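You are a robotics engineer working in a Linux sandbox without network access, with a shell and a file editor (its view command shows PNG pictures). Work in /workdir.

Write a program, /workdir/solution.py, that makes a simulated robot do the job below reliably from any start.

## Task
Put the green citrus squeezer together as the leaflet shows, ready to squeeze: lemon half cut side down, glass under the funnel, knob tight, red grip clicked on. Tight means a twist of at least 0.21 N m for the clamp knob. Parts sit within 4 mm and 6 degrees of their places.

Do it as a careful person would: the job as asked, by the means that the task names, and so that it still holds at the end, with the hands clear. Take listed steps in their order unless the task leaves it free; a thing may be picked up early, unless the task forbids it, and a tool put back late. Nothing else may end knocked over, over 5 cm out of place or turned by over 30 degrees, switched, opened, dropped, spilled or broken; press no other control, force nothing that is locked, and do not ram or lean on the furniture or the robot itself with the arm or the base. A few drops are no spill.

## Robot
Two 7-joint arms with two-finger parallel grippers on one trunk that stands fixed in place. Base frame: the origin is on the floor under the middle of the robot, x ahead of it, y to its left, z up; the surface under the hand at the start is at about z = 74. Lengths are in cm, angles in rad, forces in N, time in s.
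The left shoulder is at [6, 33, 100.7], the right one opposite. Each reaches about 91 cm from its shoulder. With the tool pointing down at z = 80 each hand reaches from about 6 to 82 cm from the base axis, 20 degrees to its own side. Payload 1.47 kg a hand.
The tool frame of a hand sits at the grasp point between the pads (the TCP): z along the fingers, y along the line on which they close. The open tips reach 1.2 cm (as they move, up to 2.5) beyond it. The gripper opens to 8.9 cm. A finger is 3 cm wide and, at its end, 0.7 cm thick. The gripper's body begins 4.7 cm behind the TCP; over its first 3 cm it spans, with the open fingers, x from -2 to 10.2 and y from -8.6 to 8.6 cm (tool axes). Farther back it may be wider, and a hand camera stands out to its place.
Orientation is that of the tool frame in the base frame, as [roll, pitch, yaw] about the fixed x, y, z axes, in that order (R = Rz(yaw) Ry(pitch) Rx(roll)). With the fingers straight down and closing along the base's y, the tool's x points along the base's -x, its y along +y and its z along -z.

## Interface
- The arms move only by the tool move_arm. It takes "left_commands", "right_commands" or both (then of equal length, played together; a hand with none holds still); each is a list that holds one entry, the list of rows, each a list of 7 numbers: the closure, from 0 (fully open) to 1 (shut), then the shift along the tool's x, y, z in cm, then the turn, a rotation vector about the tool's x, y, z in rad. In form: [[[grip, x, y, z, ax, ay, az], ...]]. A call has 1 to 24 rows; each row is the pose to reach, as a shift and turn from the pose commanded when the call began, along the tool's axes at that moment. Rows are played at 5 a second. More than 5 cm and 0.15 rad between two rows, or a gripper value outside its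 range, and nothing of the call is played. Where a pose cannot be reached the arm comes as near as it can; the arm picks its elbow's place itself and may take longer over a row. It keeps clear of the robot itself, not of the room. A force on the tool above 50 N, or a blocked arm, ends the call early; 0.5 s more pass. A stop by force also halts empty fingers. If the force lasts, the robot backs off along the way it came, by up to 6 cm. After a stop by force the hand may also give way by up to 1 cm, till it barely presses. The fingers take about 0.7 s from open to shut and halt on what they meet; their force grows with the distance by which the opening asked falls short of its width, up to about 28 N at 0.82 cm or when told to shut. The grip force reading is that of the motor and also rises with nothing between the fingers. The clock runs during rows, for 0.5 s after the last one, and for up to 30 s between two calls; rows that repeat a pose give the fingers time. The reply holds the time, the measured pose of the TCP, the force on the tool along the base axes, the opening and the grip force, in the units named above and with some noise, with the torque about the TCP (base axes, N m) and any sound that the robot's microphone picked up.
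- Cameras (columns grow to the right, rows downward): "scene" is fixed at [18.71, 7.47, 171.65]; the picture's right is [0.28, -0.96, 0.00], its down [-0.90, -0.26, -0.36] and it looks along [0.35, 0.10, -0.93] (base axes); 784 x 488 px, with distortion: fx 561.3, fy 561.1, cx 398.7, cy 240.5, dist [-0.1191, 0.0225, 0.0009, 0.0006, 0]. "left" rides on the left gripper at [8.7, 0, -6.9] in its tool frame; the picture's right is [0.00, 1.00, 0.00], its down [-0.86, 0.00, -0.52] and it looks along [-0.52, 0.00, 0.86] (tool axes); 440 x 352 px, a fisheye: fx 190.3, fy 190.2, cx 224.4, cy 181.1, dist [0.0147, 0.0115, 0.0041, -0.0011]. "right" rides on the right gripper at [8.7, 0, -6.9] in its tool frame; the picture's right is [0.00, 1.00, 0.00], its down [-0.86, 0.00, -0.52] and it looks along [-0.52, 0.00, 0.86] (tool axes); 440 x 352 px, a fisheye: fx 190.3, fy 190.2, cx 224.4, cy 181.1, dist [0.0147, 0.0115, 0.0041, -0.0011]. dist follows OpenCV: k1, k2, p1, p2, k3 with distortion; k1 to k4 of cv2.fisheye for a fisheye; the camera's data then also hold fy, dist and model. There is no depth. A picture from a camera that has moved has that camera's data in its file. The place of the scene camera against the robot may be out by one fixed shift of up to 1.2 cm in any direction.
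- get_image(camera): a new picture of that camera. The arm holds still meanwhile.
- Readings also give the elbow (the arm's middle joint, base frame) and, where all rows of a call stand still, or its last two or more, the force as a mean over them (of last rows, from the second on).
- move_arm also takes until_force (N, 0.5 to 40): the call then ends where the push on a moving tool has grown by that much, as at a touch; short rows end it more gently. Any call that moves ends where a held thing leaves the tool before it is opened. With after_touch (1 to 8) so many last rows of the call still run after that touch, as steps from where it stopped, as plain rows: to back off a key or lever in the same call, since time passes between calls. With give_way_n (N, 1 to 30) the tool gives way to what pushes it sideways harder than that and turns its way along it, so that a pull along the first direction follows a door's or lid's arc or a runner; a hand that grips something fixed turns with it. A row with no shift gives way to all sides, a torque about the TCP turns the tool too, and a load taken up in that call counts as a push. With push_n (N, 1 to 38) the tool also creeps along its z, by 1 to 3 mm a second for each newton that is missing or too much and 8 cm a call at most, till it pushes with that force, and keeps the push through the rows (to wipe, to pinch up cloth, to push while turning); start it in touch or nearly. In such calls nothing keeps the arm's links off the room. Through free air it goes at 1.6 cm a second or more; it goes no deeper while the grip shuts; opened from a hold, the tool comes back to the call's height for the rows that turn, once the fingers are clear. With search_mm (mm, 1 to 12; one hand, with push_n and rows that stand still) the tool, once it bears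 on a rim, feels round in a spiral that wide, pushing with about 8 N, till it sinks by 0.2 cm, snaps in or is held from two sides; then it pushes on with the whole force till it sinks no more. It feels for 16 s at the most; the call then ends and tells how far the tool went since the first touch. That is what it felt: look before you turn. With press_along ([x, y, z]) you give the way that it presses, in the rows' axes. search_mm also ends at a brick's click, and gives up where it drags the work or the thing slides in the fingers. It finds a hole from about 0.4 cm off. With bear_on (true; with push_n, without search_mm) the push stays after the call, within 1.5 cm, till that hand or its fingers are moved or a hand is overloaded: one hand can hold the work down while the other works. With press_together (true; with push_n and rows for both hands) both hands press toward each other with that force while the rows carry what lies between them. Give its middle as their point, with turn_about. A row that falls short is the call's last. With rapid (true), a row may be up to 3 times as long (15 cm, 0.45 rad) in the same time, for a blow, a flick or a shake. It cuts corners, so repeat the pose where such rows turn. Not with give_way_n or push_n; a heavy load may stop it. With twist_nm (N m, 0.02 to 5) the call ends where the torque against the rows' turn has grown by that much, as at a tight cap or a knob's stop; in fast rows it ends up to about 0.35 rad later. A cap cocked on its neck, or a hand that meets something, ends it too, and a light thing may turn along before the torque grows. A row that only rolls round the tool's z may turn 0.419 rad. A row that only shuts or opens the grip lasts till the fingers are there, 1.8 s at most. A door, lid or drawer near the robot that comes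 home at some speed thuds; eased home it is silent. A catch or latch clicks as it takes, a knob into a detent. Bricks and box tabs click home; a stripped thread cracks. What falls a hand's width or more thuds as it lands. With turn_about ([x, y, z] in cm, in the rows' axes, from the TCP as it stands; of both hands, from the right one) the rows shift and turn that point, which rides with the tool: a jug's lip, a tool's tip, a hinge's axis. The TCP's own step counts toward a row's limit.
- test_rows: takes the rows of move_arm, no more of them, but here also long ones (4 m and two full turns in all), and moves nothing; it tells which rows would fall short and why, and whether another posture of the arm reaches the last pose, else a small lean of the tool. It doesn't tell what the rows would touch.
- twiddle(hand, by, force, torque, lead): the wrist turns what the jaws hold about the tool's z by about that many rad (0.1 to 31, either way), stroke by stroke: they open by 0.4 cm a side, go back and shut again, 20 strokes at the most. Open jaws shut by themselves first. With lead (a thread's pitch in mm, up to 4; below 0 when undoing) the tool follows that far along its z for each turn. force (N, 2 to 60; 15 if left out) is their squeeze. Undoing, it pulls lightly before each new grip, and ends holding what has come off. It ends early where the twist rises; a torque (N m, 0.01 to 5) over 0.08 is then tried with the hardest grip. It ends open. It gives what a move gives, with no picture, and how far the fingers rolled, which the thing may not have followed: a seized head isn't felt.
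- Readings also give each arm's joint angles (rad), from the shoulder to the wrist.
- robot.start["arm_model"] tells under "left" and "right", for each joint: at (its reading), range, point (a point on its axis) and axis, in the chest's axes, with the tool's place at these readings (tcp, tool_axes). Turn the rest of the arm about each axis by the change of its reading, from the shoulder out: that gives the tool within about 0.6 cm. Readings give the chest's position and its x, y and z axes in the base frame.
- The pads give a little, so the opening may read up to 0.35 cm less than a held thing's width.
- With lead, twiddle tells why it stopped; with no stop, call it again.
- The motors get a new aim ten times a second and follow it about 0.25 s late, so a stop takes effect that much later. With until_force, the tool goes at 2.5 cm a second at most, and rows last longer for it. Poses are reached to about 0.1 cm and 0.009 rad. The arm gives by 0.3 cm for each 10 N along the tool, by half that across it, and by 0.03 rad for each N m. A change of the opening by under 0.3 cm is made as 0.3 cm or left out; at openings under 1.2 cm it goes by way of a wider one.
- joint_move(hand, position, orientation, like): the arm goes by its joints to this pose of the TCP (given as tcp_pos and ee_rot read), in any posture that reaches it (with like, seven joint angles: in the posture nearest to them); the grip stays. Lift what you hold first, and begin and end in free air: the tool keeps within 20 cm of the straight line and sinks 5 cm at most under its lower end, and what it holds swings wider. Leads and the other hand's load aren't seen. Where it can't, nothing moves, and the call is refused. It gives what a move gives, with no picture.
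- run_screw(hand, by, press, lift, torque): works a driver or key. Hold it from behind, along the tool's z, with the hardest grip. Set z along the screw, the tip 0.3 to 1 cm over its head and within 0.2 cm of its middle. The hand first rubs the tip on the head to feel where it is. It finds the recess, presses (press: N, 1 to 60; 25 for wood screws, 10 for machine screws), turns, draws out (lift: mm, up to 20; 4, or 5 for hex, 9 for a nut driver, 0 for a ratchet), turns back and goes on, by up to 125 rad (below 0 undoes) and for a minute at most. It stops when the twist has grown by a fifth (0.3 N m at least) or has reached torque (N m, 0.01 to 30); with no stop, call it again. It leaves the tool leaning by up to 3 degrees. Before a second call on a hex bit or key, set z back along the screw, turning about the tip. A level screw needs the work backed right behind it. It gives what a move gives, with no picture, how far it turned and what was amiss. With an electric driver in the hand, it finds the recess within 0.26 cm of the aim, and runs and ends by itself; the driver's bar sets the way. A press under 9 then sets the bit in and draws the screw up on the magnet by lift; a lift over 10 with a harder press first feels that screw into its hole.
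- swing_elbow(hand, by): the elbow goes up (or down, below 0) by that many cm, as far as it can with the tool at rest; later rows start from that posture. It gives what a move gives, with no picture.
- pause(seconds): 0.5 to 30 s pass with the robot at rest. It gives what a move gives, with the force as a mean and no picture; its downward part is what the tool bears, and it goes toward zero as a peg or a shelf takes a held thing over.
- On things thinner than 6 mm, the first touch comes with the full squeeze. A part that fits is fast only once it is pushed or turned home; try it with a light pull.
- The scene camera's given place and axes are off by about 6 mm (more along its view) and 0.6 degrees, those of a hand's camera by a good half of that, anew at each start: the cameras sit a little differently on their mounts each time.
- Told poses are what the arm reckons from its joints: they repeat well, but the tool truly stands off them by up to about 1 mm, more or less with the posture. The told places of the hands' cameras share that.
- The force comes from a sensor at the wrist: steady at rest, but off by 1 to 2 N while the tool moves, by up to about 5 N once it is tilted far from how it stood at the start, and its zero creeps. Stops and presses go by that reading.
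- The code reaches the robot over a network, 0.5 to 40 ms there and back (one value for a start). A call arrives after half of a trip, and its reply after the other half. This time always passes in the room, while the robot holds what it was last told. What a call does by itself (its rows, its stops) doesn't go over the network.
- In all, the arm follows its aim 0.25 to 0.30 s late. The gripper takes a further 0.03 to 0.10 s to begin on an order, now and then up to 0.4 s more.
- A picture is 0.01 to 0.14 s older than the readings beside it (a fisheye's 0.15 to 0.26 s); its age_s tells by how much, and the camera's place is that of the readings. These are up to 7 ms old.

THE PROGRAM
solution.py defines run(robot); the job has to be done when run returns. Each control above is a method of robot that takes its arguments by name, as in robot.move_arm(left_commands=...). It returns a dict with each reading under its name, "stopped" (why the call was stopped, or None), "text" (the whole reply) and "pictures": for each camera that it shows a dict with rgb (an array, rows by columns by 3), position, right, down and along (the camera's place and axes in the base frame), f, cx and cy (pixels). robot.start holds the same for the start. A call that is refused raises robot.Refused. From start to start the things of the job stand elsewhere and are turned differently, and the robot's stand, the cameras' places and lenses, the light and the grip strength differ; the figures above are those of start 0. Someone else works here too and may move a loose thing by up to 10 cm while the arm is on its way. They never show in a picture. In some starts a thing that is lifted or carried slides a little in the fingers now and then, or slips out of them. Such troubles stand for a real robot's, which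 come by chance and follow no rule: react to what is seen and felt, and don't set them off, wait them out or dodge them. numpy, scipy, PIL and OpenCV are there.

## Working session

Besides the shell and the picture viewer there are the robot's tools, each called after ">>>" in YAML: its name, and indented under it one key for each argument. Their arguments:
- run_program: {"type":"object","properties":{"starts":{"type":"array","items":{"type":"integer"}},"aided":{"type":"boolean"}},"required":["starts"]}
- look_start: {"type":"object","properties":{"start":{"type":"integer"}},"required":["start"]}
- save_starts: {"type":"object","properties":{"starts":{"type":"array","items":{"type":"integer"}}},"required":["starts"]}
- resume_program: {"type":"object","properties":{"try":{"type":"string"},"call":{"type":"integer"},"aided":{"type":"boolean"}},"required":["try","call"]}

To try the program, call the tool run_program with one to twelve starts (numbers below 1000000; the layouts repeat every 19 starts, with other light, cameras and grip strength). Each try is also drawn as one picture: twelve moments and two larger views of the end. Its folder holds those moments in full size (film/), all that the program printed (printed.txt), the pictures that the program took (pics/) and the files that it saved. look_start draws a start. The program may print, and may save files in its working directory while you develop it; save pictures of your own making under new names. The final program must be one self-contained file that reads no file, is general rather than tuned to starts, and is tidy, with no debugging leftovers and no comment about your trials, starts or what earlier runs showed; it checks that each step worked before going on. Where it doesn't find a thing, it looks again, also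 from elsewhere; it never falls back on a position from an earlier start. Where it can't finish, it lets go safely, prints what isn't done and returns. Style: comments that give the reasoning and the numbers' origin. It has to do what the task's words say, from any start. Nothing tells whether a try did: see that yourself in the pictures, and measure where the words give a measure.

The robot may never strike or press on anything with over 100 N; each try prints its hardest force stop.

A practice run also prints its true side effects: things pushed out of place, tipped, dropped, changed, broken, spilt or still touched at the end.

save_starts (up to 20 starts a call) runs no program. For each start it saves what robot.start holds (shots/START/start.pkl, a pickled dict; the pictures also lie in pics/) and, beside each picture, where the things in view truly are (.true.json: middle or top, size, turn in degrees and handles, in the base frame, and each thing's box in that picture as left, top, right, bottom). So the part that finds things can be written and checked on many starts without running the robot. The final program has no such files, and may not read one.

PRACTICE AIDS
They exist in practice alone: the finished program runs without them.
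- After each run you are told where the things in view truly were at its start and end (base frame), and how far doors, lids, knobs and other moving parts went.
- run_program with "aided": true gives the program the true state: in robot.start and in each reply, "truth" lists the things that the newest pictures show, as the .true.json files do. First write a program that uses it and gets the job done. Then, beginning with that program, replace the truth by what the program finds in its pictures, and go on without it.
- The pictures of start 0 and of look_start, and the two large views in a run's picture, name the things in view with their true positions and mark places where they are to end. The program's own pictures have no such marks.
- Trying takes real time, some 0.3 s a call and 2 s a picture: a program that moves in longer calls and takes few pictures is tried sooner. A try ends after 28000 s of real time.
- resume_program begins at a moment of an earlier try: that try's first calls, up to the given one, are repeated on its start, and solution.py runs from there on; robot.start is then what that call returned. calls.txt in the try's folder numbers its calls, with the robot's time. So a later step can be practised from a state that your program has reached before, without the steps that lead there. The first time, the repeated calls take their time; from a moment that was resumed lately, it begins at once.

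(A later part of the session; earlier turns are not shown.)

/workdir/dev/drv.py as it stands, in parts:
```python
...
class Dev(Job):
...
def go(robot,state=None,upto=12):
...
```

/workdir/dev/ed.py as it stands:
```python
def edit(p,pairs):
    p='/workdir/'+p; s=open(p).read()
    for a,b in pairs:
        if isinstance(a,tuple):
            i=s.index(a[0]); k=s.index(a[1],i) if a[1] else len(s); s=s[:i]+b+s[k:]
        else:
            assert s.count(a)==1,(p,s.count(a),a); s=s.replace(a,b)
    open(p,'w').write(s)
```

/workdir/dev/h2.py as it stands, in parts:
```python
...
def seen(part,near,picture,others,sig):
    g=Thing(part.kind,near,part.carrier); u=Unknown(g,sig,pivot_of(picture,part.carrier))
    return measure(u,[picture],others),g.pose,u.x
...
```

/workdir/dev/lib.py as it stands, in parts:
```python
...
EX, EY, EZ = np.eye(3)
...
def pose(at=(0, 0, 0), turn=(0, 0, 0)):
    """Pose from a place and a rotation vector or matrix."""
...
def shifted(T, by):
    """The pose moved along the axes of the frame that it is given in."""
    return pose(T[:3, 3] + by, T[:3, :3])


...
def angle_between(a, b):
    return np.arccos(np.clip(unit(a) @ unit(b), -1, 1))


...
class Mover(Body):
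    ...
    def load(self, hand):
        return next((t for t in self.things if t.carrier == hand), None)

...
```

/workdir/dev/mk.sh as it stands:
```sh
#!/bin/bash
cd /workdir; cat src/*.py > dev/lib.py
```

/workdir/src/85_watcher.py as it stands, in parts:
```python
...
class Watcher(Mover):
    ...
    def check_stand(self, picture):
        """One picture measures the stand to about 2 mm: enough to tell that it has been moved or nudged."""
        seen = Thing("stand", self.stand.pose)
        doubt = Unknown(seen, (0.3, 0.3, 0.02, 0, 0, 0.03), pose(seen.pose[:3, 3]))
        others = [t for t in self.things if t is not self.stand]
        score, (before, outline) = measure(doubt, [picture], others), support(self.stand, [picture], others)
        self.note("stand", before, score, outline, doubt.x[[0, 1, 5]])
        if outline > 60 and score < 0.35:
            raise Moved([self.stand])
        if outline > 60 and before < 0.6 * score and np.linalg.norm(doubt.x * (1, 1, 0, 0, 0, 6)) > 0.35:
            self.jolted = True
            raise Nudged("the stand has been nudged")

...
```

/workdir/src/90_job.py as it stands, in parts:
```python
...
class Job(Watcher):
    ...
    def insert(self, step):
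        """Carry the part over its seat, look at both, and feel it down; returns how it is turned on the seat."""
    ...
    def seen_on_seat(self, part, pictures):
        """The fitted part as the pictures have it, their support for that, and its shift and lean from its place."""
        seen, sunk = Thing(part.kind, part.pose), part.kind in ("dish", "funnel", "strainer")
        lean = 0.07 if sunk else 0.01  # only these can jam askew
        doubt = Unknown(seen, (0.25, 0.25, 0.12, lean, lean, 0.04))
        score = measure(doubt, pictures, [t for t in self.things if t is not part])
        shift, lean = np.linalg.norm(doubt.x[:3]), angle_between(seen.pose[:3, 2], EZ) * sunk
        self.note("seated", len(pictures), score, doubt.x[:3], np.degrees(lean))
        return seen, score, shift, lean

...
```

```bash
cd /workdir && python3 - <<'E'
import sys; sys.path.insert(0,'dev')
from ed import edit
edit('src/85_watcher.py',[("np.linalg.norm(doubt.x * (1, 1, 0, 0, 0, 6)) > 0.35","np.linalg.norm(doubt.x * (1, 1, 0, 0, 0, 6)) > 0.25")])
edit('src/90_job.py',[('''        shift, lean = np.linalg.norm(doubt.x[:3]), angle_between(seen.pose[:3, 2], EZ) * sunk
''','''        strict = 1.4 if part.kind == "glass" else 1.0  # it has 5 mm of play in the dish, and nothing centres it
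        shift, lean = np.linalg.norm(doubt.x[:3] * (strict, strict, 1)), angle_between(seen.pose[:3, 2], EZ) * sunk
''')])
E
dev/mk.sh; grep "== state 1 " runs/059_start119/notes.txt; cat > solution.py <<'E'
import os
os.environ['OMP_NUM_THREADS']=os.environ['OPENBLAS_NUM_THREADS']='1'
import sys; sys.path.insert(0,'/workdir/dev')
from drv import *
def run(robot):
    keep=Dev.settle; todo=['glass','lemon']
    def settle(s,hand,goal):
        k=s.load(hand).kind
        if k in todo: todo.remove(k); goal=shifted(goal,np.array([0.25,0.25,0]))
        return keep(s,hand,goal)
    Dev.settle=settle
    go(robot,'/workdir/runs/059_start119/state_1.pkl',7)
E
```

```text
  90 p27     235 == state 1 call 90 cpu 41
```

>>> resume_program:
  try: "059_start119"
  call: 90
  aided: true

```text
start 119: the program ran to its end; ended at 592 s after 182 calls; force stops 0; side effects: none; picture: runs/060_start119/film.png
truly, at the start (base frame, cm): squeezer stand middle [55.5, 7.0, 85.8], turned -1.0 degrees; drip dish middle [38.6, 15.3, 74.7], turned 151.0 degrees; juice glass middle [38.3, 4.3, 76.8], turned 176.0 degrees; spacer sleeve middle [63.9, -5.6, 76.4], turned -36.0 degrees; spacer sleeve middle [67.7, 5.4, 76.4], turned -52.0 degrees; funnel bracket middle [49.8, 36.4, 74.9], turned -102.0 degrees; juice funnel middle [60.1, 22.8, 76.2], turned 78.0 degrees; round strainer middle [35.6, -11.8, 74.8], turned 139.0 degrees; small lemon half middle [38.7, -21.8, 75.7], turned 167.0 degrees; squeezer head middle [53.5, -16.2, 78.1], turned 85.0 degrees; lever rod middle [57.8, -28.2, 74.7], turned 81.0 degrees; clamp knob middle [36.1, -2.7, 75.0], turned -116.0 degrees; lever grip middle [69.9, -18.2, 75.2], turned -104.0 degrees; crank knob middle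 [41.2, 45.5, 75.6], turned -90.0 degrees; crown nut middle [50.2, 45.5, 74.8], turned -90.0 degrees; thumb nut middle [50.2, 52.0, 74.6], turned -90.0 degrees
truly, at the end (base frame, cm): squeezer stand middle [50.8, 13.8, 85.8], turned -2.0 degrees; drip dish middle [50.9, 12.3, 76.1], turned 165.0 degrees; juice glass middle [51.0, 12.2, 78.5], turned 59.0 degrees; spacer sleeve middle [63.9, -5.6, 76.4], turned -36.0 degrees; spacer sleeve middle [51.0, 18.5, 81.2], turned -43.0 degrees; funnel bracket middle [50.9, 14.1, 84.4], turned -2.0 degrees; juice funnel middle [50.9, 12.2, 84.2], turned -132.0 degrees; round strainer middle [51.0, 12.1, 86.6], turned 81.0 degrees; small lemon half middle [51.0, 11.9, 87.7], turned 0.0 degrees; squeezer head middle [53.5, -16.2, 78.1], turned 85.0 degrees; lever rod middle [57.8, -28.2, 74.7], turned 81.0 degrees; clamp knob middle [36.1, -2.7, 75.0], turned -116.0 degrees; lever grip middle [69.9, -18.2, 75.2], turned -104.0 degrees; mill paddle middle [40.2, 56.0, 78.7], turned -90.0 degrees; crank knob middle [41.2, 45.5, 75.6], turned -90.0 degrees; thumb nut middle [50.2, 52.0, 74.6], turned -90.0 degrees
104 1glass
117 1glass the glass sits askew None []
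['sleeve not fitted', 'head not fitted'] 592.3 cpu 16
```

```bash
cd /workdir && grep "seated\|TROUBLE\||  *stand\|reach\|closed\|SLID\|stops so" runs/060_start119/notes.txt | cut -c1-170; python3 dev/m1.py 060
```

```text
  91 p27     238 reach glass left 7 8 [38.29 4.18 86.49] tilt 0.24 cost 0.37
  96 p28     247 closed glass 5.08 27.90
 104 p31     262 SLID
 110 p32     270 seated 1 0.59 [0.23 0.31 -0.15] 0.00
 117 p34     291 seated 3 0.42 [0.26 0.35 -0.07] 0.00
 117 p34     291        true-mine [0.02 0.01 -0.04] yaw 58.0 tilt 0 | stand true-mine [-0.06 0.04 -0.35] yaw -2.0 tilt 0
 117 p34     291 TROUBLE the glass sits askew None []
 119 p34     302 reach glass left 6 8 [49.78 11.40 88.33] tilt 12.32 cost 0.54
 124 p35     311 closed glass 5.17 27.50
 136 p39     322 seated 1 0.70 [0.04 -0.02 -0.15] 0.00
 136 p39     322        true-mine [0.18 -0.04 -0.11] yaw 59.0 tilt 0 | stand true-mine [-0.06 0.04 -0.35] yaw -2.0 tilt 0
 138 p39     330 reach sleeve left 1 16 [69.20 10.79 83.67] tilt 42.00 cost 0.39
 143 p40     338 closed sleeve 2.88 27.60
 158 p44     369 seated 1 0.69 [-0.05 0.11 0.03] 0.00
 158 p44     369        true-mine [0.01 0.01 -0.16] yaw -43.0 tilt 0 | stand true-mine [-0.06 0.04 -0.35] yaw -2.0 tilt 0
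 160 p44     376 reach bracket left 1 13 [59.28 34.48 82.12] tilt 39.99 cost 0.95
 165 p45     384 closed bracket 2.72 28.30
 180 p49     413 seated 1 0.58 [-0.08 -0.06 -0.15] 0.00
 180 p49     413        true-mine [-0.07 -0.01 -0.24] yaw -2.0 tilt 2 | stand true-mine [-0.06 0.04 -0.35] yaw -2.0 tilt 0
 183 p49     428 reach funnel left 7 8 [60.06 22.83 85.81] tilt 0.23 cost 0.88
 188 p50     436 closed funnel 7.00 27.20
 201 p54     457 seated 1 0.70 [-0.04 0.07 -0.17] 2.24
 201 p54     457        true-mine [0.08 0.06 -0.12] yaw -133.0 tilt 2 | stand true-mine [-0.06 0.04 -0.35] yaw -2.0 tilt 0
 209 p56     483 reach strainer left 8 8 [36.48 -11.27 83.42] tilt 7.92 cost 1.17
 214 p57     491 closed strainer 6.25 27.60
 234 p61     514 seated 1 0.77 [0.04 -0.04 -0.02] 2.10
 240 p63     531 seated 3 0.74 [0.12 -0.11 0.11] 1.58
 240 p63     531        true-mine [0.10 -0.24 -0.08] yaw 81.0 tilt 2 | stand true-mine [-0.06 0.04 -0.35] yaw -2.0 tilt 0
 241 p63     537 reach lemon left 0 8 [38.67 -21.95 83.14] tilt 0.31 cost 1.76
 251 p64     550 closed lemon 4.75 9.30
 264 p68     568 seated 1 0.69 [0.16 -0.24 0.15] 0.00
 270 p70     582 seated 3 0.70 [0.15 -0.23 0.10] 0.00
 270 p70     582        true-mine [0.18 -0.34 0.13] yaw 0.0 tilt 2 | stand true-mine [-0.06 0.04 -0.35] yaw -2.0 tilt 0
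060_start119 dis [0.5 0.6]>[-0.5  1.5] gla [-3.6  3.4]>[0.4 2.6] lem [3.4 2.7]>[3.4 2.7]
```

```bash
cd /workdir; ls; ls src dev; wc -l src/*.py; cat dev/build.py; cat dev/mk.sh
```

```text
dev
pics
runs
shots
solution.py
src
start0
tr.py
v
dev:
__pycache__
a.txt
aid.py
b.txt
b1.py
build.py
c1.py
cal0.pkl
cal1.pkl
cal2a.pkl
cal2b.pkl
dish.pkl
drv.py
e1.py
e2.py
e3.py
e4.py
ed.py
ev.py
f1.py
f2.py
g1.py
g2.py
g3.py
g4.py
g5.py
glass.pkl
h1.py
h2.py
h3.py
id_a.pkl
id_b.pkl
kin.py
lemon.pkl
lib.py
lib0.py
lib1.py
m1.py
m2.py
m3.py
m4.py
m5.py
m6.py
mk.sh
mount0.pkl
mv.py
n.sh
p1.py
par4.pkl
proto.py
q1.py
q2.py
q3.py
r1.py
r2.py
rec.py
res.sh
s1.py
s2.py
safe1.py
shape_dev.py
stub.py
t1.py
t2.py
t3.py
t4.py
t5.py
t6.py
t7.py
t8.py
tc_a.pkl
tc_b.pkl
u1.py
u10.py
u2.py
u3.py
u4.py
u5.py
u6.py
u7.py
u8.py
u9.py
v1.py
vt.py
w1.py
w2.py
w3.py
w4.py
w5.py
w6.py
w7.py
x1.py
x2.py
x3.py
y1.py
y2.py
y3.py
y4.py

src:
10_geom.py
20_shape.py
30_parts.py
40_vision.py
45_top.py
50_arm.py
55_grasps.py
60_body.py
80_mover.py
85_watcher.py
90_job.py
    90 src/10_geom.py
   183 src/20_shape.py
   235 src/30_parts.py
   256 src/40_vision.py
   361 src/45_top.py
   215 src/50_arm.py
   182 src/55_grasps.py
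    99 src/60_body.py
   139 src/80_mover.py
   253 src/85_watcher.py
   576 src/90_job.py
  2589 total
"""src -> self-contained solution (notes stripped)"""
import re,glob,sys,ast
s=''.join(open(f).read() for f in sorted(glob.glob('/workdir/src/*.py')))
s=s.replace("    def note(self, *what):\n        pass\n\n","")
out=[l for l in s.split('\n') if not l.strip().startswith('self.note(')]
s='\n'.join(out)
ast.parse(s)
assert 'note(' not in s and 'self.true' not in s
open(sys.argv[1] if len(sys.argv)>1 else '/workdir/solution.py','w').write(s)
print(len(out),'lines', max(map(len,out)))
#!/bin/bash
cd /workdir; cat src/*.py > dev/lib.py
```

```bash
cd /workdir; cat src/90_job.py
```

```text
# ---------------------------------------------------------------- the job

PITCH = 0.125  # of the stud's thread
ENOUGH, TIGHT = 0.27, 0.33  # N m: the task's 0.21 plus the thread's own friction, and that plus the sensor's noise
KNOB_OPENING = 4.3  # half a cm clear of its corners
CUPS = ("dish", "glass", "funnel", "strainer", "lemon")  # these sit loosely, and can be taken out again
PRESSES = pinches(0, GRIP_LENGTH, (0, 40, 55, 70))  # shut fingers on the top of the red grip
Way = namedtuple("Way", "cost hand grasp turn wider")  # turn leaves the part as it is; wider adds to the opening


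class Slipped(Moved):
    """A part has left the fingers."""


class Job(Watcher):
    def __init__(self, robot):
        super().__init__(robot)
        self.grasp = self.first_seen = None  # how the carried part is held, and how its hand's camera saw that
        self.wary = self.strained = 0  # how many more small steps the knob gets, and how many it has resisted
        self.tight = False
        self.reseated, self.unconfirmed = [], []

    # ---- taking a part

    def seat_costs(self, step, hand, holds, gap):
        room = self.room(hand, step.part, parked=True)
        stops = [step.stops(turn, hold) for hold in holds for turn in step.turns]
        costs = ease(self.arms[hand], self.rest[hand], stops, room, gap + 1).reshape(len(holds), -1)
        if step.part.kind == "knob":  # the hand should go 240 degrees round it before a joint nears its end
            costs += [0.5 * np.maximum(16 - run_lengths(row < 1.2), 0) for row in costs]
        return costs

    def seatable(self, step):
        """For each hand and grasp, the cost of getting the part from there onto its seat."""
        grasps = GRASPS[step.part.kind]
        return {hand: self.seat_costs(step, hand, [g.at for g in grasps], grasps[0].width).min(1).clip(max=DETOUR)
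                for hand in HANDS}

    def ways_to_take(self, part, at, costs):
        """The ways to take the part at this pose, the easiest first; costs are those of going on to its seat."""
        ways, turns = [], pick_turns(part.kind, at)
        for hand in HANDS:
            room = self.room(hand, part, parked=True)
            for grasp, cost in zip(GRASPS[part.kind], costs[hand]):
                if grasp.up @ at[2, :3] > 0.9:
                    stops = [pick_stops(at @ turn @ grasp.at) for turn, _ in turns]
                    total = ease(self.arms[hand], self.rest[hand], stops, room, grasp.opening)
                    total += cost + grasp.cost + np.array([wider for _, wider in turns])
                    ways += [Way(total[i], hand, grasp, *turns[i]) for i in np.argsort(total)[:2] if np.isfinite(total[i])]
        return sorted(ways, key=lambda way: way.cost)

    def fetch(self, step, attempt):
        """Take the part so that it can go onto its seat; where no grasp does for both, put it down better first.

        So that a failure isn't just repeated, every third attempt goes to the other hand, and later ones skip ways.
        """
        part, costs, skip = step.part, self.seatable(step), attempt // 3 * 2
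        for _ in range(4):
            ways = self.ways_to_take(part, part.pose, costs)
            direct = [way for way in ways if way.cost < DETOUR]
            direct.sort(key=lambda way: attempt % 3 == 2 and way.hand == ways[0].hand)
            if self.pick(part, (direct[skip:] + direct[:skip])[:8] + ways[len(direct):][:8]).cost < DETOUR:
                return
            self.set_down(part, costs)
        raise NoWay(f"the {part.kind} can't be taken so that it goes onto its seat")

    def reach_for(self, part, ways):
        """Bring a hand over the part by the first of the ways that has a path; returns that way."""
        for way in ways:
            goal = part.pose @ way.turn @ way.grasp.at
            opening = way.grasp.opening + way.wider
            self.park(other(way.hand))
            try:
                self.travel(way.hand, [backed(goal, HOVER)], lambda hover: straight(hover, goal), opening)
                return way
            except NoWay:
                continue
        raise NoWay(f"no hand gets at the {part.kind}")

    def check_part(self, part, picture):
        """Measure the part once more from just above it: someone may have moved it meanwhile."""
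        kept = part.pose
        if part.kind == "rod":
            view = TopView(picture)
            poses = [spun("rod", kept, a) for a in np.arange(-4, 5) * 0.025]
            score, part.pose = max((likeness("rod", at, [view], 1) for at in poses), key=lambda r: r[0])
        else:
            score = measure(on_table(part, 0.3, 0.05), [picture], self.things)
        self.note("hover", part.kind, score, (inv(kept) @ part.pose))
        if score < 0.4 * CLEARNESS[part.kind]:
            part.pose = kept
            raise Moved([part])
        if part.kind in ("grip", *FLOORS) and part.middle[2] < TABLE + 1.6 and face(part, [picture], self.things):
            raise Stuck(f"the {part.kind} lies the other way round")

    def pick(self, part, ways):
        """Take the part off its rest; returns the way that was used."""
        way = _, hand, grasp, turn, _ = self.reach_for(part, ways)
        picture, hover = self.snap(hand), self.tool(hand)
        self.check_part(part, picture)
        self.check_loose(picture, part)
        goal = part.pose @ turn @ grasp.at
        self.line(hand, backed(goal, HOVER - 1))
        if self.feel(hand, goal[:3, 3] - self.tool(hand)[:3, 3], force=6) > 0.4:
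            self.line(hand, hover, 1.2)
            raise Moved([part])
        self.line(hand, goal)
        if not self.close_on(hand, part, grasp):
            gap = self.gap(hand)
            self.jaws(hand, grasp.opening)
            self.line(hand, hover, 1.2)
            self.wrong_width(part, gap)
        # The jaws have centred the part between them; across that it stayed where it was measured.
        lift = 6 if part.middle[2] > TABLE + 8 else 4  # the funnel's spout has to clear the bracket
        held = inv(self.tool(hand)) @ part.pose @ turn
        part.pose, part.carrier, self.grasp = shifted(held, -(held @ grasp.at)[1, 3] * EY), hand, grasp
        self.stand_still(hand)
        self.first_seen = self.seen_in_hand(part, part.pose, self.snap(hand), (0.1, 0.05, 0.1, 0.01, 0.02, 0.01))
        self.carry(hand, lift * EZ)
        self.check_hold(part, self.snap(hand))
        return way

    def close_on(self, hand, part, grasp):
        """Shut the jaws on the part; returns whether they then hold something of its width."""
        if part.kind == "lemon":
            self.close_gently(hand, grasp.width)
        else:
            self.jaws(hand, 0)
        self.note("closed", part.kind, self.gap(hand), self.reading(hand, "gripper_force"))
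        tolerance = 0.17 if part.kind == "dish" else 0.3  # the strainer is 0.3 cm wider
        return abs(self.gap(hand) - grasp.width) < tolerance and self.reading(hand, "gripper_force") > 2

    def close_gently(self, hand, width):
        """Step in on the lemon by the jaws' least step, each worth 7 N: it is soft, and a full grip may shoot it out."""
        for step in range(5):
            self.jaws(hand, width + 0.29 - 0.32 * step)
            self.stand_still(hand)
            if self.reading(hand, "gripper_force") > 8:
                break

    def wrong_width(self, part, gap):
        """The jaws tell what pictures may confuse: the rod's two ends, and dish from strainer."""
        twin = next((t for t in self.things if t.kind == "strainer" and t not in self.fitted), None)
        if part.kind == "rod" and 1.3 < gap < 1.9:
            part.pose = spun("rod", part.pose, np.pi)
        elif part.kind == "dish" and twin and abs(gap - GRASPS["strainer"][0].width) < 0.12:
            part.pose, twin.pose = twin.pose, part.pose
        else:
            raise Moved([part])
        raise Stuck(f"the {part.kind} isn't as it looked")

    # ---- holding it

    def seen_in_hand(self, part, near, picture, doubt):
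        """The part as the hand's own camera sees it; the doubt's z is down the pads and its y is their axis."""
        ghost, up = Thing(part.kind, near, part.carrier), picture.tools[part.carrier][2]
        pivot = pose((0, 0, 1.5), EY * np.arctan2(-up[0], -up[2]))
        measure(Unknown(ghost, doubt, pivot), [picture], [t for t in self.things if t is not part])
        return ghost

    def check_hold(self, part, picture):
        """Follow a part that has slid or swung between the pads.

        One camera misjudges a part a little, but always alike, so only the change since it was taken counts;
        and only where the old outline has lost its edges, as a slide of 2 mm makes it.
        """
        seen = self.seen_in_hand(part, self.first_seen.pose, picture, (0.03, 0.01, 0.35, 0.003, 0.06, 0.003))
        others = [t for t in self.things if t is not part]
        before, now = (np.prod(support(ghost, [picture], others)) for ghost in (self.first_seen, seen))
        self.note("hold", before, now, seen.pose @ inv(self.first_seen.pose), seen.middle - self.first_seen.middle)
        if before < 0.6 * now:
            self.note("SLID")
            part.pose, self.first_seen = seen.pose @ inv(self.first_seen.pose) @ part.pose, seen

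    def play(self, hand, poses, opening=None, **options):
        """Every move also checks that the hand still has its part."""
        stopped, part = super().play(hand, poses, opening, **options), self.load(hand)
        if part and (self.gap(hand) < self.grasp.width - 0.55 or self.reading(hand, "gripper_force") < 0.5):
            self.let_go(hand)
            raise Slipped([part])
        return stopped

    def carry(self, hand, way):
        self.line(hand, shifted(self.tool(hand), way), 1.2, rest=2)

    def let_go(self, hand):
        part = self.load(hand)
        part.pose, part.carrier = self.tool(hand) @ part.pose, None
        self.jaws(hand, self.grasp.width + 1.2)

    def back_off(self, hand):
        self.line(hand, backed(self.tool(hand), RETREAT), 1.2, rest=2)

    def free_places(self, part):
        """Places on the table with room for the part and the fingers, those in easy reach and close by first."""
        radius, here = part.shape.ball[1], self.tool(part.carrier)[:3, 3]
        points = GRID[::8, ::8][grown(self.top, -radius - 1)[::8, ::8]]
        skin = np.vstack([apply(t.pose, t.shape.skin)[:, :2] for t in self.things if t is not part])
        clear = np.minimum(cKDTree(skin).query(points[:, :2])[0] - radius, 7)
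        cost = 0.1 * np.linalg.norm(points - here, axis=1) + 0.2 * np.abs(points[:, 0] - 52) - clear
        places = []
        for i in np.argsort(cost):
            if clear[i] > 2 and len(places) < 8 and all(np.linalg.norm(points[i] - p) > 5 for p in places):
                places.append(points[i])
        return places

    def places_to_put(self, part, costs):
        """Costs, tool poses and the part's poses afterwards; the costs include taking it again, if those are given."""
        hand, places, found = part.carrier, self.free_places(part), []
        room = self.room(hand, parked=True)
        for put, lies in puttings(part.kind):
            centred = pose(-apply(lies, part.shape.ball[0]) * (1, 1, 0))
            frames = [yawed(k * np.pi / 6, place) @ centred for place in places for k in range(12)]
            tools = [frame @ put @ inv(part.pose) for frame in frames]
            cost = ease(self.arms[hand], self.rest[hand], [pick_stops(tool) for tool in tools], room, self.grasp.opening)
            cost += 0.02 * np.arange(len(frames)) + 3 * put[2, 3]
            for i in np.argsort(cost)[:min(30, np.isfinite(cost).sum())]:
                ways = self.ways_to_take(part, frames[i] @ lies, costs) if costs else []
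                again = ways[0].cost if ways else 3 * DETOUR * bool(costs)
                found.append((cost[i] + again, tools[i], frames[i] @ lies))
                if sum(total < DETOUR for total, _, _ in found) > 2:
                    return found
        return found

    def set_down(self, part, costs=None):
        """Put the carried part on the table: where it is easiest to take for its seat, if the costs of that are given."""
        hand, places = part.carrier, sorted(self.places_to_put(part, costs), key=lambda place: place[0])[:4]
        goals = [shifted(tool, 2.5 * EZ) for _, tool, _ in places]
        goal = self.travel(hand, goals, lambda over: in_and_out(over, -2.5 * EZ))
        self.feel(hand, -4.5 * EZ, 1.7)
        self.let_go(hand)
        self.back_off(hand)
        part.pose = next(lies for over, (_, _, lies) in zip(goals, places) if over is goal)

    # ---- fitting it

    def insert(self, step):
        """Carry the part over its seat, look at both, and feel it down; returns how it is turned on the seat."""
        part, hand = step.part, step.part.carrier
        cost = self.seat_costs(step, hand, [inv(part.pose)], self.grasp.width)[0]
        turns = [step.turns[i] for i in np.argsort(cost)[:3] if np.isfinite(cost[i])]
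        goals = [step.tool_at(step.lead + 1.5, turn, inv(part.pose)) for turn in turns]
        down = (step.short + 0.3 - step.lead - 1.5) * step.seat[:3, 2]
        goal = self.travel(hand, goals, lambda over: in_and_out(over, down))
        turn = next(turn for turn, over in zip(turns, goals) if over is goal)
        picture = self.snap(hand)
        self.check_hold(part, picture)
        self.check_stand(picture)
        self.settle(hand, step.tool_at(step.lead + 0.6, turn, inv(part.pose)))
        if not (self.ease_in if part.kind in ("dish", "strainer") else self.lower)(step, hand):
            self.carry(hand, (step.lead + 1.5 - self.height(step)) * step.seat[:3, 2])
            raise Stuck(f"the {part.kind} doesn't go home")
        return turn

    def height(self, step):
        """How far the carried part is above its seat."""
        return (inv(step.seat) @ self.tool(step.part.carrier) @ step.part.pose)[2, 3]

    def lower(self, step, hand):
        """Feel the part down to its seat; where it bears on a rim or binds before that, feel round and push."""
        axis, past = step.seat[:3, 2], 0.0 if step.part.kind == "lemon" else 0.45
        for attempt in range(6):
            before = self.height(step)
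            if attempt:
                self.jolted = True
                along = -self.tool(hand)[:3, :3].T @ axis
                self.play(hand, [self.tool(hand)], push_n=6, search_mm=4, press_along=along.tolist())
                self.note("searched", inv(step.seat) @ self.tool(hand) @ step.part.pose, self.reply["text"][:0])
            if self.height(step) > step.short + 0.3:
                self.feel(hand, (step.short - past - self.height(step)) * axis, past + 0.3)
            self.note("lowered", self.height(step), self.reading(hand, "contact_force"))
            if self.height(step) < step.short + 0.35 or (attempt > 1 and self.height(step) > before - 0.5):
                break
        return self.height(step) < step.short + 0.35
< truncated lines 277-289 >
...seat[:3, 2]
        idle, unloaded = self.torque(hand, foot), self.reading(hand, "contact_force")[2]
        way = (step.lead - self.height(step)) * axis
        for _ in range(24):
            self.line(hand, shifted(self.tool(hand), way), rest=2)
            bears = self.reading(hand, "contact_force")[2] - unloaded > 1.0
            self.note("eased", inv(step.seat) @ self.tool(hand) @ step.part.pose, self.reading(hand, "contact_force")[2] - unloaded, self.torque(hand, foot) - idle)
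            if self.height(step) < (0.25 if bears else 0.05):
                return True
            way = 0.05 * axis - 0.1 * unit(np.cross(EZ, self.torque(hand, foot) - idle)) if bears else -0.13 * axis
        return False

    # ---- the knob

    def twist(self, hand):
        """The torque against tightening, about the stud."""
        return self.torque(hand, self.stand.pose[:3, 3])[2]

    def arc(self, hand, middle, angle):
        """Poses that take the tool round the upright through middle; above 0 is clockwise, down the thread."""
        count, tool = max(1, int(np.ceil(abs(angle) / 0.135))), self.tool(hand)
        return [shifted(turned_about(tool, middle, -EZ * a), -EZ * PITCH * max(a, 0) / (2 * np.pi))
                for a in np.arange(1, count + 1) * angle / count]

    def free_arc(self, hand, knob, middle, direction):
        """How far the tool can go round that way before a joint ends or the hand meets the head."""
        arc = self.arc(hand, middle, direction * 4.05)
        arm, room, Q, free = self.arms[hand], self.room(hand, knob), self.joints(hand)[None], 0.0
        for at in arc:
            Q, error = arm.track(Q, at[None], 4)
            if error[0] > 0.08 or arm.room(Q)[0] < 0.1 or room.clearance(*arm.balls(Q, KNOB_OPENING))[0] < 0.05:
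                break
            free += 4.05 / len(arc)
        return free

    def stroke(self, hand, knob):
        """Take the knob and turn it as far as the wrist goes; returns the angle, and whether the knob seems tight.

        The hand bears down with 3 to 6 N, which starts the thread and keeps the stand from rocking and turning along.
        The stop by twist overshoots and turns back, so it only serves to tell that the knob has come down: from there
        it goes by 0.08 rad (0.07 N m) at a time, and the twist is read at rest.
        """
        idle, unloaded, middle = self.twist(hand), self.reading(hand, "contact_force")[2], knob.pose[:3, 3]
        self.jaws(hand, 0)
        start, room, turned = self.tool(hand), self.free_arc(hand, knob, middle, 1), 0.0
        for _ in range(80):
            if room - turned < 0.1:
                break
            light = self.reading(hand, "contact_force")[2] - unloaded < 4 and self.tool(hand)[2, 3] > start[2, 3] - 0.2
            rows = [shifted(at, -0.1 * light * EZ) for at in self.arc(hand, middle, 0.08 if self.wary else room - turned)]
            if self.wary:
                self.play(hand, rows)
            elif self.play(hand, rows, twist_nm=0.12):
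                self.wary = 8
            self.stand_still(hand)
            turned, twist = wrap(-yaw_of(self.tool(hand) @ inv(start)) - room / 2) + room / 2, self.twist(hand) - idle
            self.wary, self.strained = 8 if twist > 0.1 else max(self.wary - 1, 0), self.strained + (twist > ENOUGH)
            self.note("   twist", turned, twist, self.gap(hand), self.wary, self.reading(hand, "contact_force"))
            if twist > TIGHT or (twist > ENOUGH and self.strained > 4):
                return turned, True
        return turned, False

    def swing_back(self, hand, knob):
        """Take the open jaws back by whole flats, and centre them on the knob as the views from both ends show it.

        The stand creeps by a mm or so with each stroke; a hand that kept its old circle would rock it ever more.
        """
        pictures = [self.snap(hand)]
        back = np.floor(self.free_arc(hand, knob, knob.pose[:3, 3], -1) / (np.pi / 4)) * np.pi / 4
        if back:
            rows = self.arc(hand, knob.pose[:3, 3], -back)
            self.play(hand, rows + rows[-1:] * 2)
            pictures.append(self.snap(hand))
        seen = Thing("knob", yawed(yaw_of(self.tool(hand) @ inv(self.grasp.at)), knob.pose[:3, 3]))
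        doubt = Unknown(seen, (0.15, 0.15, 0.07, 0, 0, 0.08))
        score = measure(doubt, pictures, [t for t in self.things if t is not knob])
        self.note("knob", back, score, doubt.x[[0, 1, 2, 5]], seen.pose[2, 3] - TABLE - SHOULDER, self.reading(hand, "contact_force"), self.true(seen))
        if score < 0.3:
            raise Moved([self.stand])
        self.move_stand(shifted(self.stand.pose, doubt.x[:3] * (1, 1, 0)))
        knob.pose, self.jolted = seen.pose, True
        self.line(hand, knob.pose @ self.grasp.at, rest=2)

    def screw(self, hand, knob):
        """Turn the knob down in strokes; the stud has about six turns of thread, so ten are too many."""
        self.wary = self.strained = turned = 0
        self.stand_still(hand)
        while turned < 63 and not self.tight:
            self.swing_back(hand, knob)
            angle, tight = self.stroke(hand, knob)
            twist, turned = self.twist(hand), turned + (angle if angle > 0.3 else 10)  # it mustn't go on for ever
            self.jaws(hand, KNOB_OPENING)
            self.stand_still(hand)
            knob.pose[2, 3] = max(knob.pose[2, 3] - PITCH * angle / (2 * np.pi), self.stand.pose[2, 3] + SHOULDER - 0.05)
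            self.note("   opened", turned, twist - self.twist(hand))
            # It is the knob that resists if the twist goes with the grip, and it is tight only when it is down.
            self.tight = tight and twist - self.twist(hand) > ENOUGH - 0.03 and knob.pose[2, 3] < TABLE + SHOULDER + 0.35

    def tighten(self, attempt):
        """The first attempt finds the fingers still round the knob."""
        knob = self.fitted[-1]
        hand = min(HANDS, key=lambda h: np.linalg.norm(self.tool(h)[:3, 3] - knob.middle))
        if attempt:
            self.search_stand()
            costs = self.seatable(Step(knob, self.stand, pose(SHOULDER * EZ)))
            _, hand, self.grasp, turn, _ = self.reach_for(knob, self.ways_to_take(knob, knob.pose, costs)[:8])
            self.feel(hand, (knob.pose @ turn @ self.grasp.at)[:3, 3] - self.tool(hand)[:3, 3])
        try:
            self.screw(hand, knob)
        finally:
            self.jaws(hand, KNOB_OPENING)
            self.back_off(hand)
        if not self.tight:
            raise Stuck("the knob doesn't get tight")

    # ---- the red grip

    def click(self, grip):
        """Press the red grip home with the shut fingers, 2 mm (under 7 N) at a time, until it is heard to snap."""
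        axis = grip.pose[:3, 2]
        for hand in sorted(HANDS, key=lambda h: np.linalg.norm(self.tool(h)[:3, 3] - grip.middle)):
            poses = [shifted(grip.pose @ turn @ press.at, 2 * axis) for press in PRESSES for turn in ROUND]
            cost = ease(self.arms[hand], self.rest[hand], [[at, shifted(at, -2.5 * axis)] for at in poses],
                        self.room(hand, grip, parked=True), 0)
            cost += 0.5 * np.array([np.linalg.norm(rotvec((inv(self.tool(hand)) @ at)[:3, :3])) for at in poses])
            goals = [poses[i] for i in np.argsort(cost)[:4] if np.isfinite(cost[i])]
            if goals:
                break
        self.park(other(hand))
        self.travel(hand, goals, opening=0)
        idle = self.reading(hand, "contact_force")
        self.feel(hand, -3.5 * axis, force=3)
        for _ in range(30):
            push = (self.reading(hand, "contact_force") - idle) @ axis
            self.note("press", push, inv(grip.pose) @ self.tool(hand), self.sounds)
            if self.clicked or push > 42:
                break
            self.line(hand, shifted(self.tool(hand), -0.2 * axis), rest=1)
        self.line(hand, shifted(self.tool(hand), 3 * axis), 1)
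        if not self.clicked:
            raise Stuck("the grip hasn't clicked")

    @property
    def clicked(self):
        return any("snap" in sound or "click" in sound for sound in self.sounds)

    # ---- checking it

    def seen_on_seat(self, part, pictures):
        """The fitted part as the pictures have it, their support for that, and its shift and lean from its place."""
        seen, sunk = Thing(part.kind, part.pose), part.kind in ("dish", "funnel", "strainer")
        lean = 0.07 if sunk else 0.01  # only these can jam askew
        doubt = Unknown(seen, (0.25, 0.25, 0.12, lean, lean, 0.04))
        score = measure(doubt, pictures, [t for t in self.things if t is not part])
        strict = 1.4 if part.kind == "glass" else 1.0  # it has 5 mm of play in the dish, and nothing centres it
        shift, lean = np.linalg.norm(doubt.x[:3] * (strict, strict, 1)), angle_between(seen.pose[:3, 2], EZ) * sunk
        self.note("seated", len(pictures), score, doubt.x[:3], np.degrees(lean))
        return seen, score, shift, lean

    def check_seated(self, part, pictures):
        """Look at the part on its seat: in the pictures at hand, and from two sides more where they leave a doubt."""
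        _, score, shift, lean = self.seen_on_seat(part, pictures)
        if score > 0.42 and shift < 0.3 and lean < 0.075 and part.kind not in ("strainer", "lemon"):
            return
        seen, score, shift, lean = self.seen_on_seat(part, pictures + self.inspect(part))
        if score < 0.4 * CLEARNESS[part.kind]:
            self.fitted.remove(part)
            if self.search([part]) or not pictures:
                raise Stuck(f"the {part.kind} has fallen off")
            self.fitted.append(part)  # it is nowhere else, and the hand felt it go home
            self.things.append(part)
        elif part.kind not in CUPS or (shift < 0.36 and lean < 0.09):
            return  # the limits are 4 mm and 6 degrees; the bracket itself droops by 2
        elif self.reseated.count(part) < 2:
            self.fitted.remove(part)
            self.reseated.append(part)
            part.pose = seen.pose
            raise Stuck(f"the {part.kind} sits askew")
        self.unconfirmed.append(part.kind)

    def measure_host(self, host):
        """Funnel, head and rod have play in their seats: measure them as they have come to sit."""
        sigma = dict(funnel=(0.15, 0.15, 0.1, 0.025, 0.025, 0), head=(0.1, 0.1, 0.05, 0.01, 0.01, 0.06),
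                     rod=(0.1, 0.1, 0.1, 0.04, 0.04, 0.3))[host.kind]
        seen, pictures = Thing(host.kind, host.pose), self.inspect(host)
        score = measure(Unknown(seen, sigma, host.pose.copy()), pictures, [t for t in self.things if t is not host])
        self.note("host", host.kind, len(pictures), score, inv(host.pose) @ seen.pose)
        if pictures and score < 0.3:
            self.search_stand()
        elif pictures:
            host.pose = seen.pose

    # ---- step by step

    def next_step(self):
        """The leaflet's next step, with the part of its kind that is in hand or else nearest to the stand."""
        kind, host, place = STEPS[len(self.fitted)]
        if not any(t.kind == kind for t in self.loose):
            if self.vain_searches > 3 or not self.search([Thing(kind, self.stand.pose)]):
                raise Stuck(f"the {kind} is nowhere to be seen")
        part = min((t for t in self.loose if t.kind == kind),
                   key=lambda t: (t.carrier is None, np.linalg.norm(t.middle - self.stand.middle)))
        return Step(part, next(t for t in [self.stand] + self.fitted if t.kind == host), place)

    def mount(self, step, attempt):
        part = step.part
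        if self.jolted:
            self.search_stand()
        if part.carrier is None:
            if step.host is not self.stand:
                self.measure_host(step.host)
            self.fetch(step, attempt)
        hand, self.sounds = part.carrier, []
        turn = self.insert(step)
        self.let_go(hand)
        self.fitted.append(part)
        if part.kind != "knob":
            part.pose = step.seat @ turn
            self.back_off(hand)
            self.check_seated(part, [self.snap(hand)])

    def recover(self, trouble):
        """Make the state known again before a step is tried anew."""
        if isinstance(trouble, Slipped):
            step = self.next_step()
            if np.linalg.norm((step.part.pose - step.seat)[:2, 3]) < 2 and step.part.kind != "knob":
                step.part.pose = step.seat  # it may well have fallen into place
                self.fitted.append(step.part)
                return self.check_seated(step.part, [])
        if isinstance(trouble, Moved):
            self.search(trouble.things)
        elif not isinstance(trouble, Nudged):
            for part in [t for t in self.loose if t.carrier]:
                self.set_down(part, self.seatable(self.next_step()))

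    def insist(self, action, attempts=8):
        """Try an action, given the attempt's number, until it works."""
        trouble = None
        for attempt in range(attempts):
            try:
                if trouble:
                    self.recover(trouble)
                return action(attempt)
            except Stuck as error:
                trouble = error
                self.note("TROUBLE", str(error), self.reply["stopped"], self.sounds)
        raise trouble

    def advance(self):
        done = len(self.fitted)
        self.insist(lambda attempt: len(self.fitted) > done or self.mount(self.next_step(), attempt))
        if self.fitted[-1].kind == "knob":
            self.insist(self.tighten, 3)
        elif self.fitted[-1].kind == "grip":
            self.insist(lambda _: self.clicked or self.click(self.fitted[-1]), 3)

    def assemble(self):
        self.survey()
        while len(self.fitted) < len(STEPS):
            self.advance()

    def withdraw(self):
        """Put down what a hand still holds, and take both hands away."""
        for hand in sorted(HANDS, key=lambda h: self.tool(h)[2, 3]):
            try:
                if self.load(hand):
                    self.set_down(self.load(hand))
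                self.park(hand)
            except Stuck:
                if self.load(hand):
                    self.feel(hand, (TABLE - self.tool(hand)[2, 3]) * EZ)
                    self.let_go(hand)
                self.rise()

    def undone(self):
        left = [f"{kind} not fitted" for kind, _, _ in STEPS[len(self.fitted):]]
        left += ["knob not tight"] * (not self.tight) + ["grip not clicked on"] * (len(left) > 0 or not self.clicked)
        return left + [f"{kind} not seen to sit right" for kind in self.unconfirmed]


def run(robot):
    job = Job(robot)
    try:
        job.assemble()
    except Exception as trouble:  # whatever went wrong, the hands still have to let go and leave
        print(f"Stopped: {trouble}.")
    job.withdraw()
    print("Not done: " + ", ".join(job.undone()) if job.undone() else "The squeezer is ready.")
```

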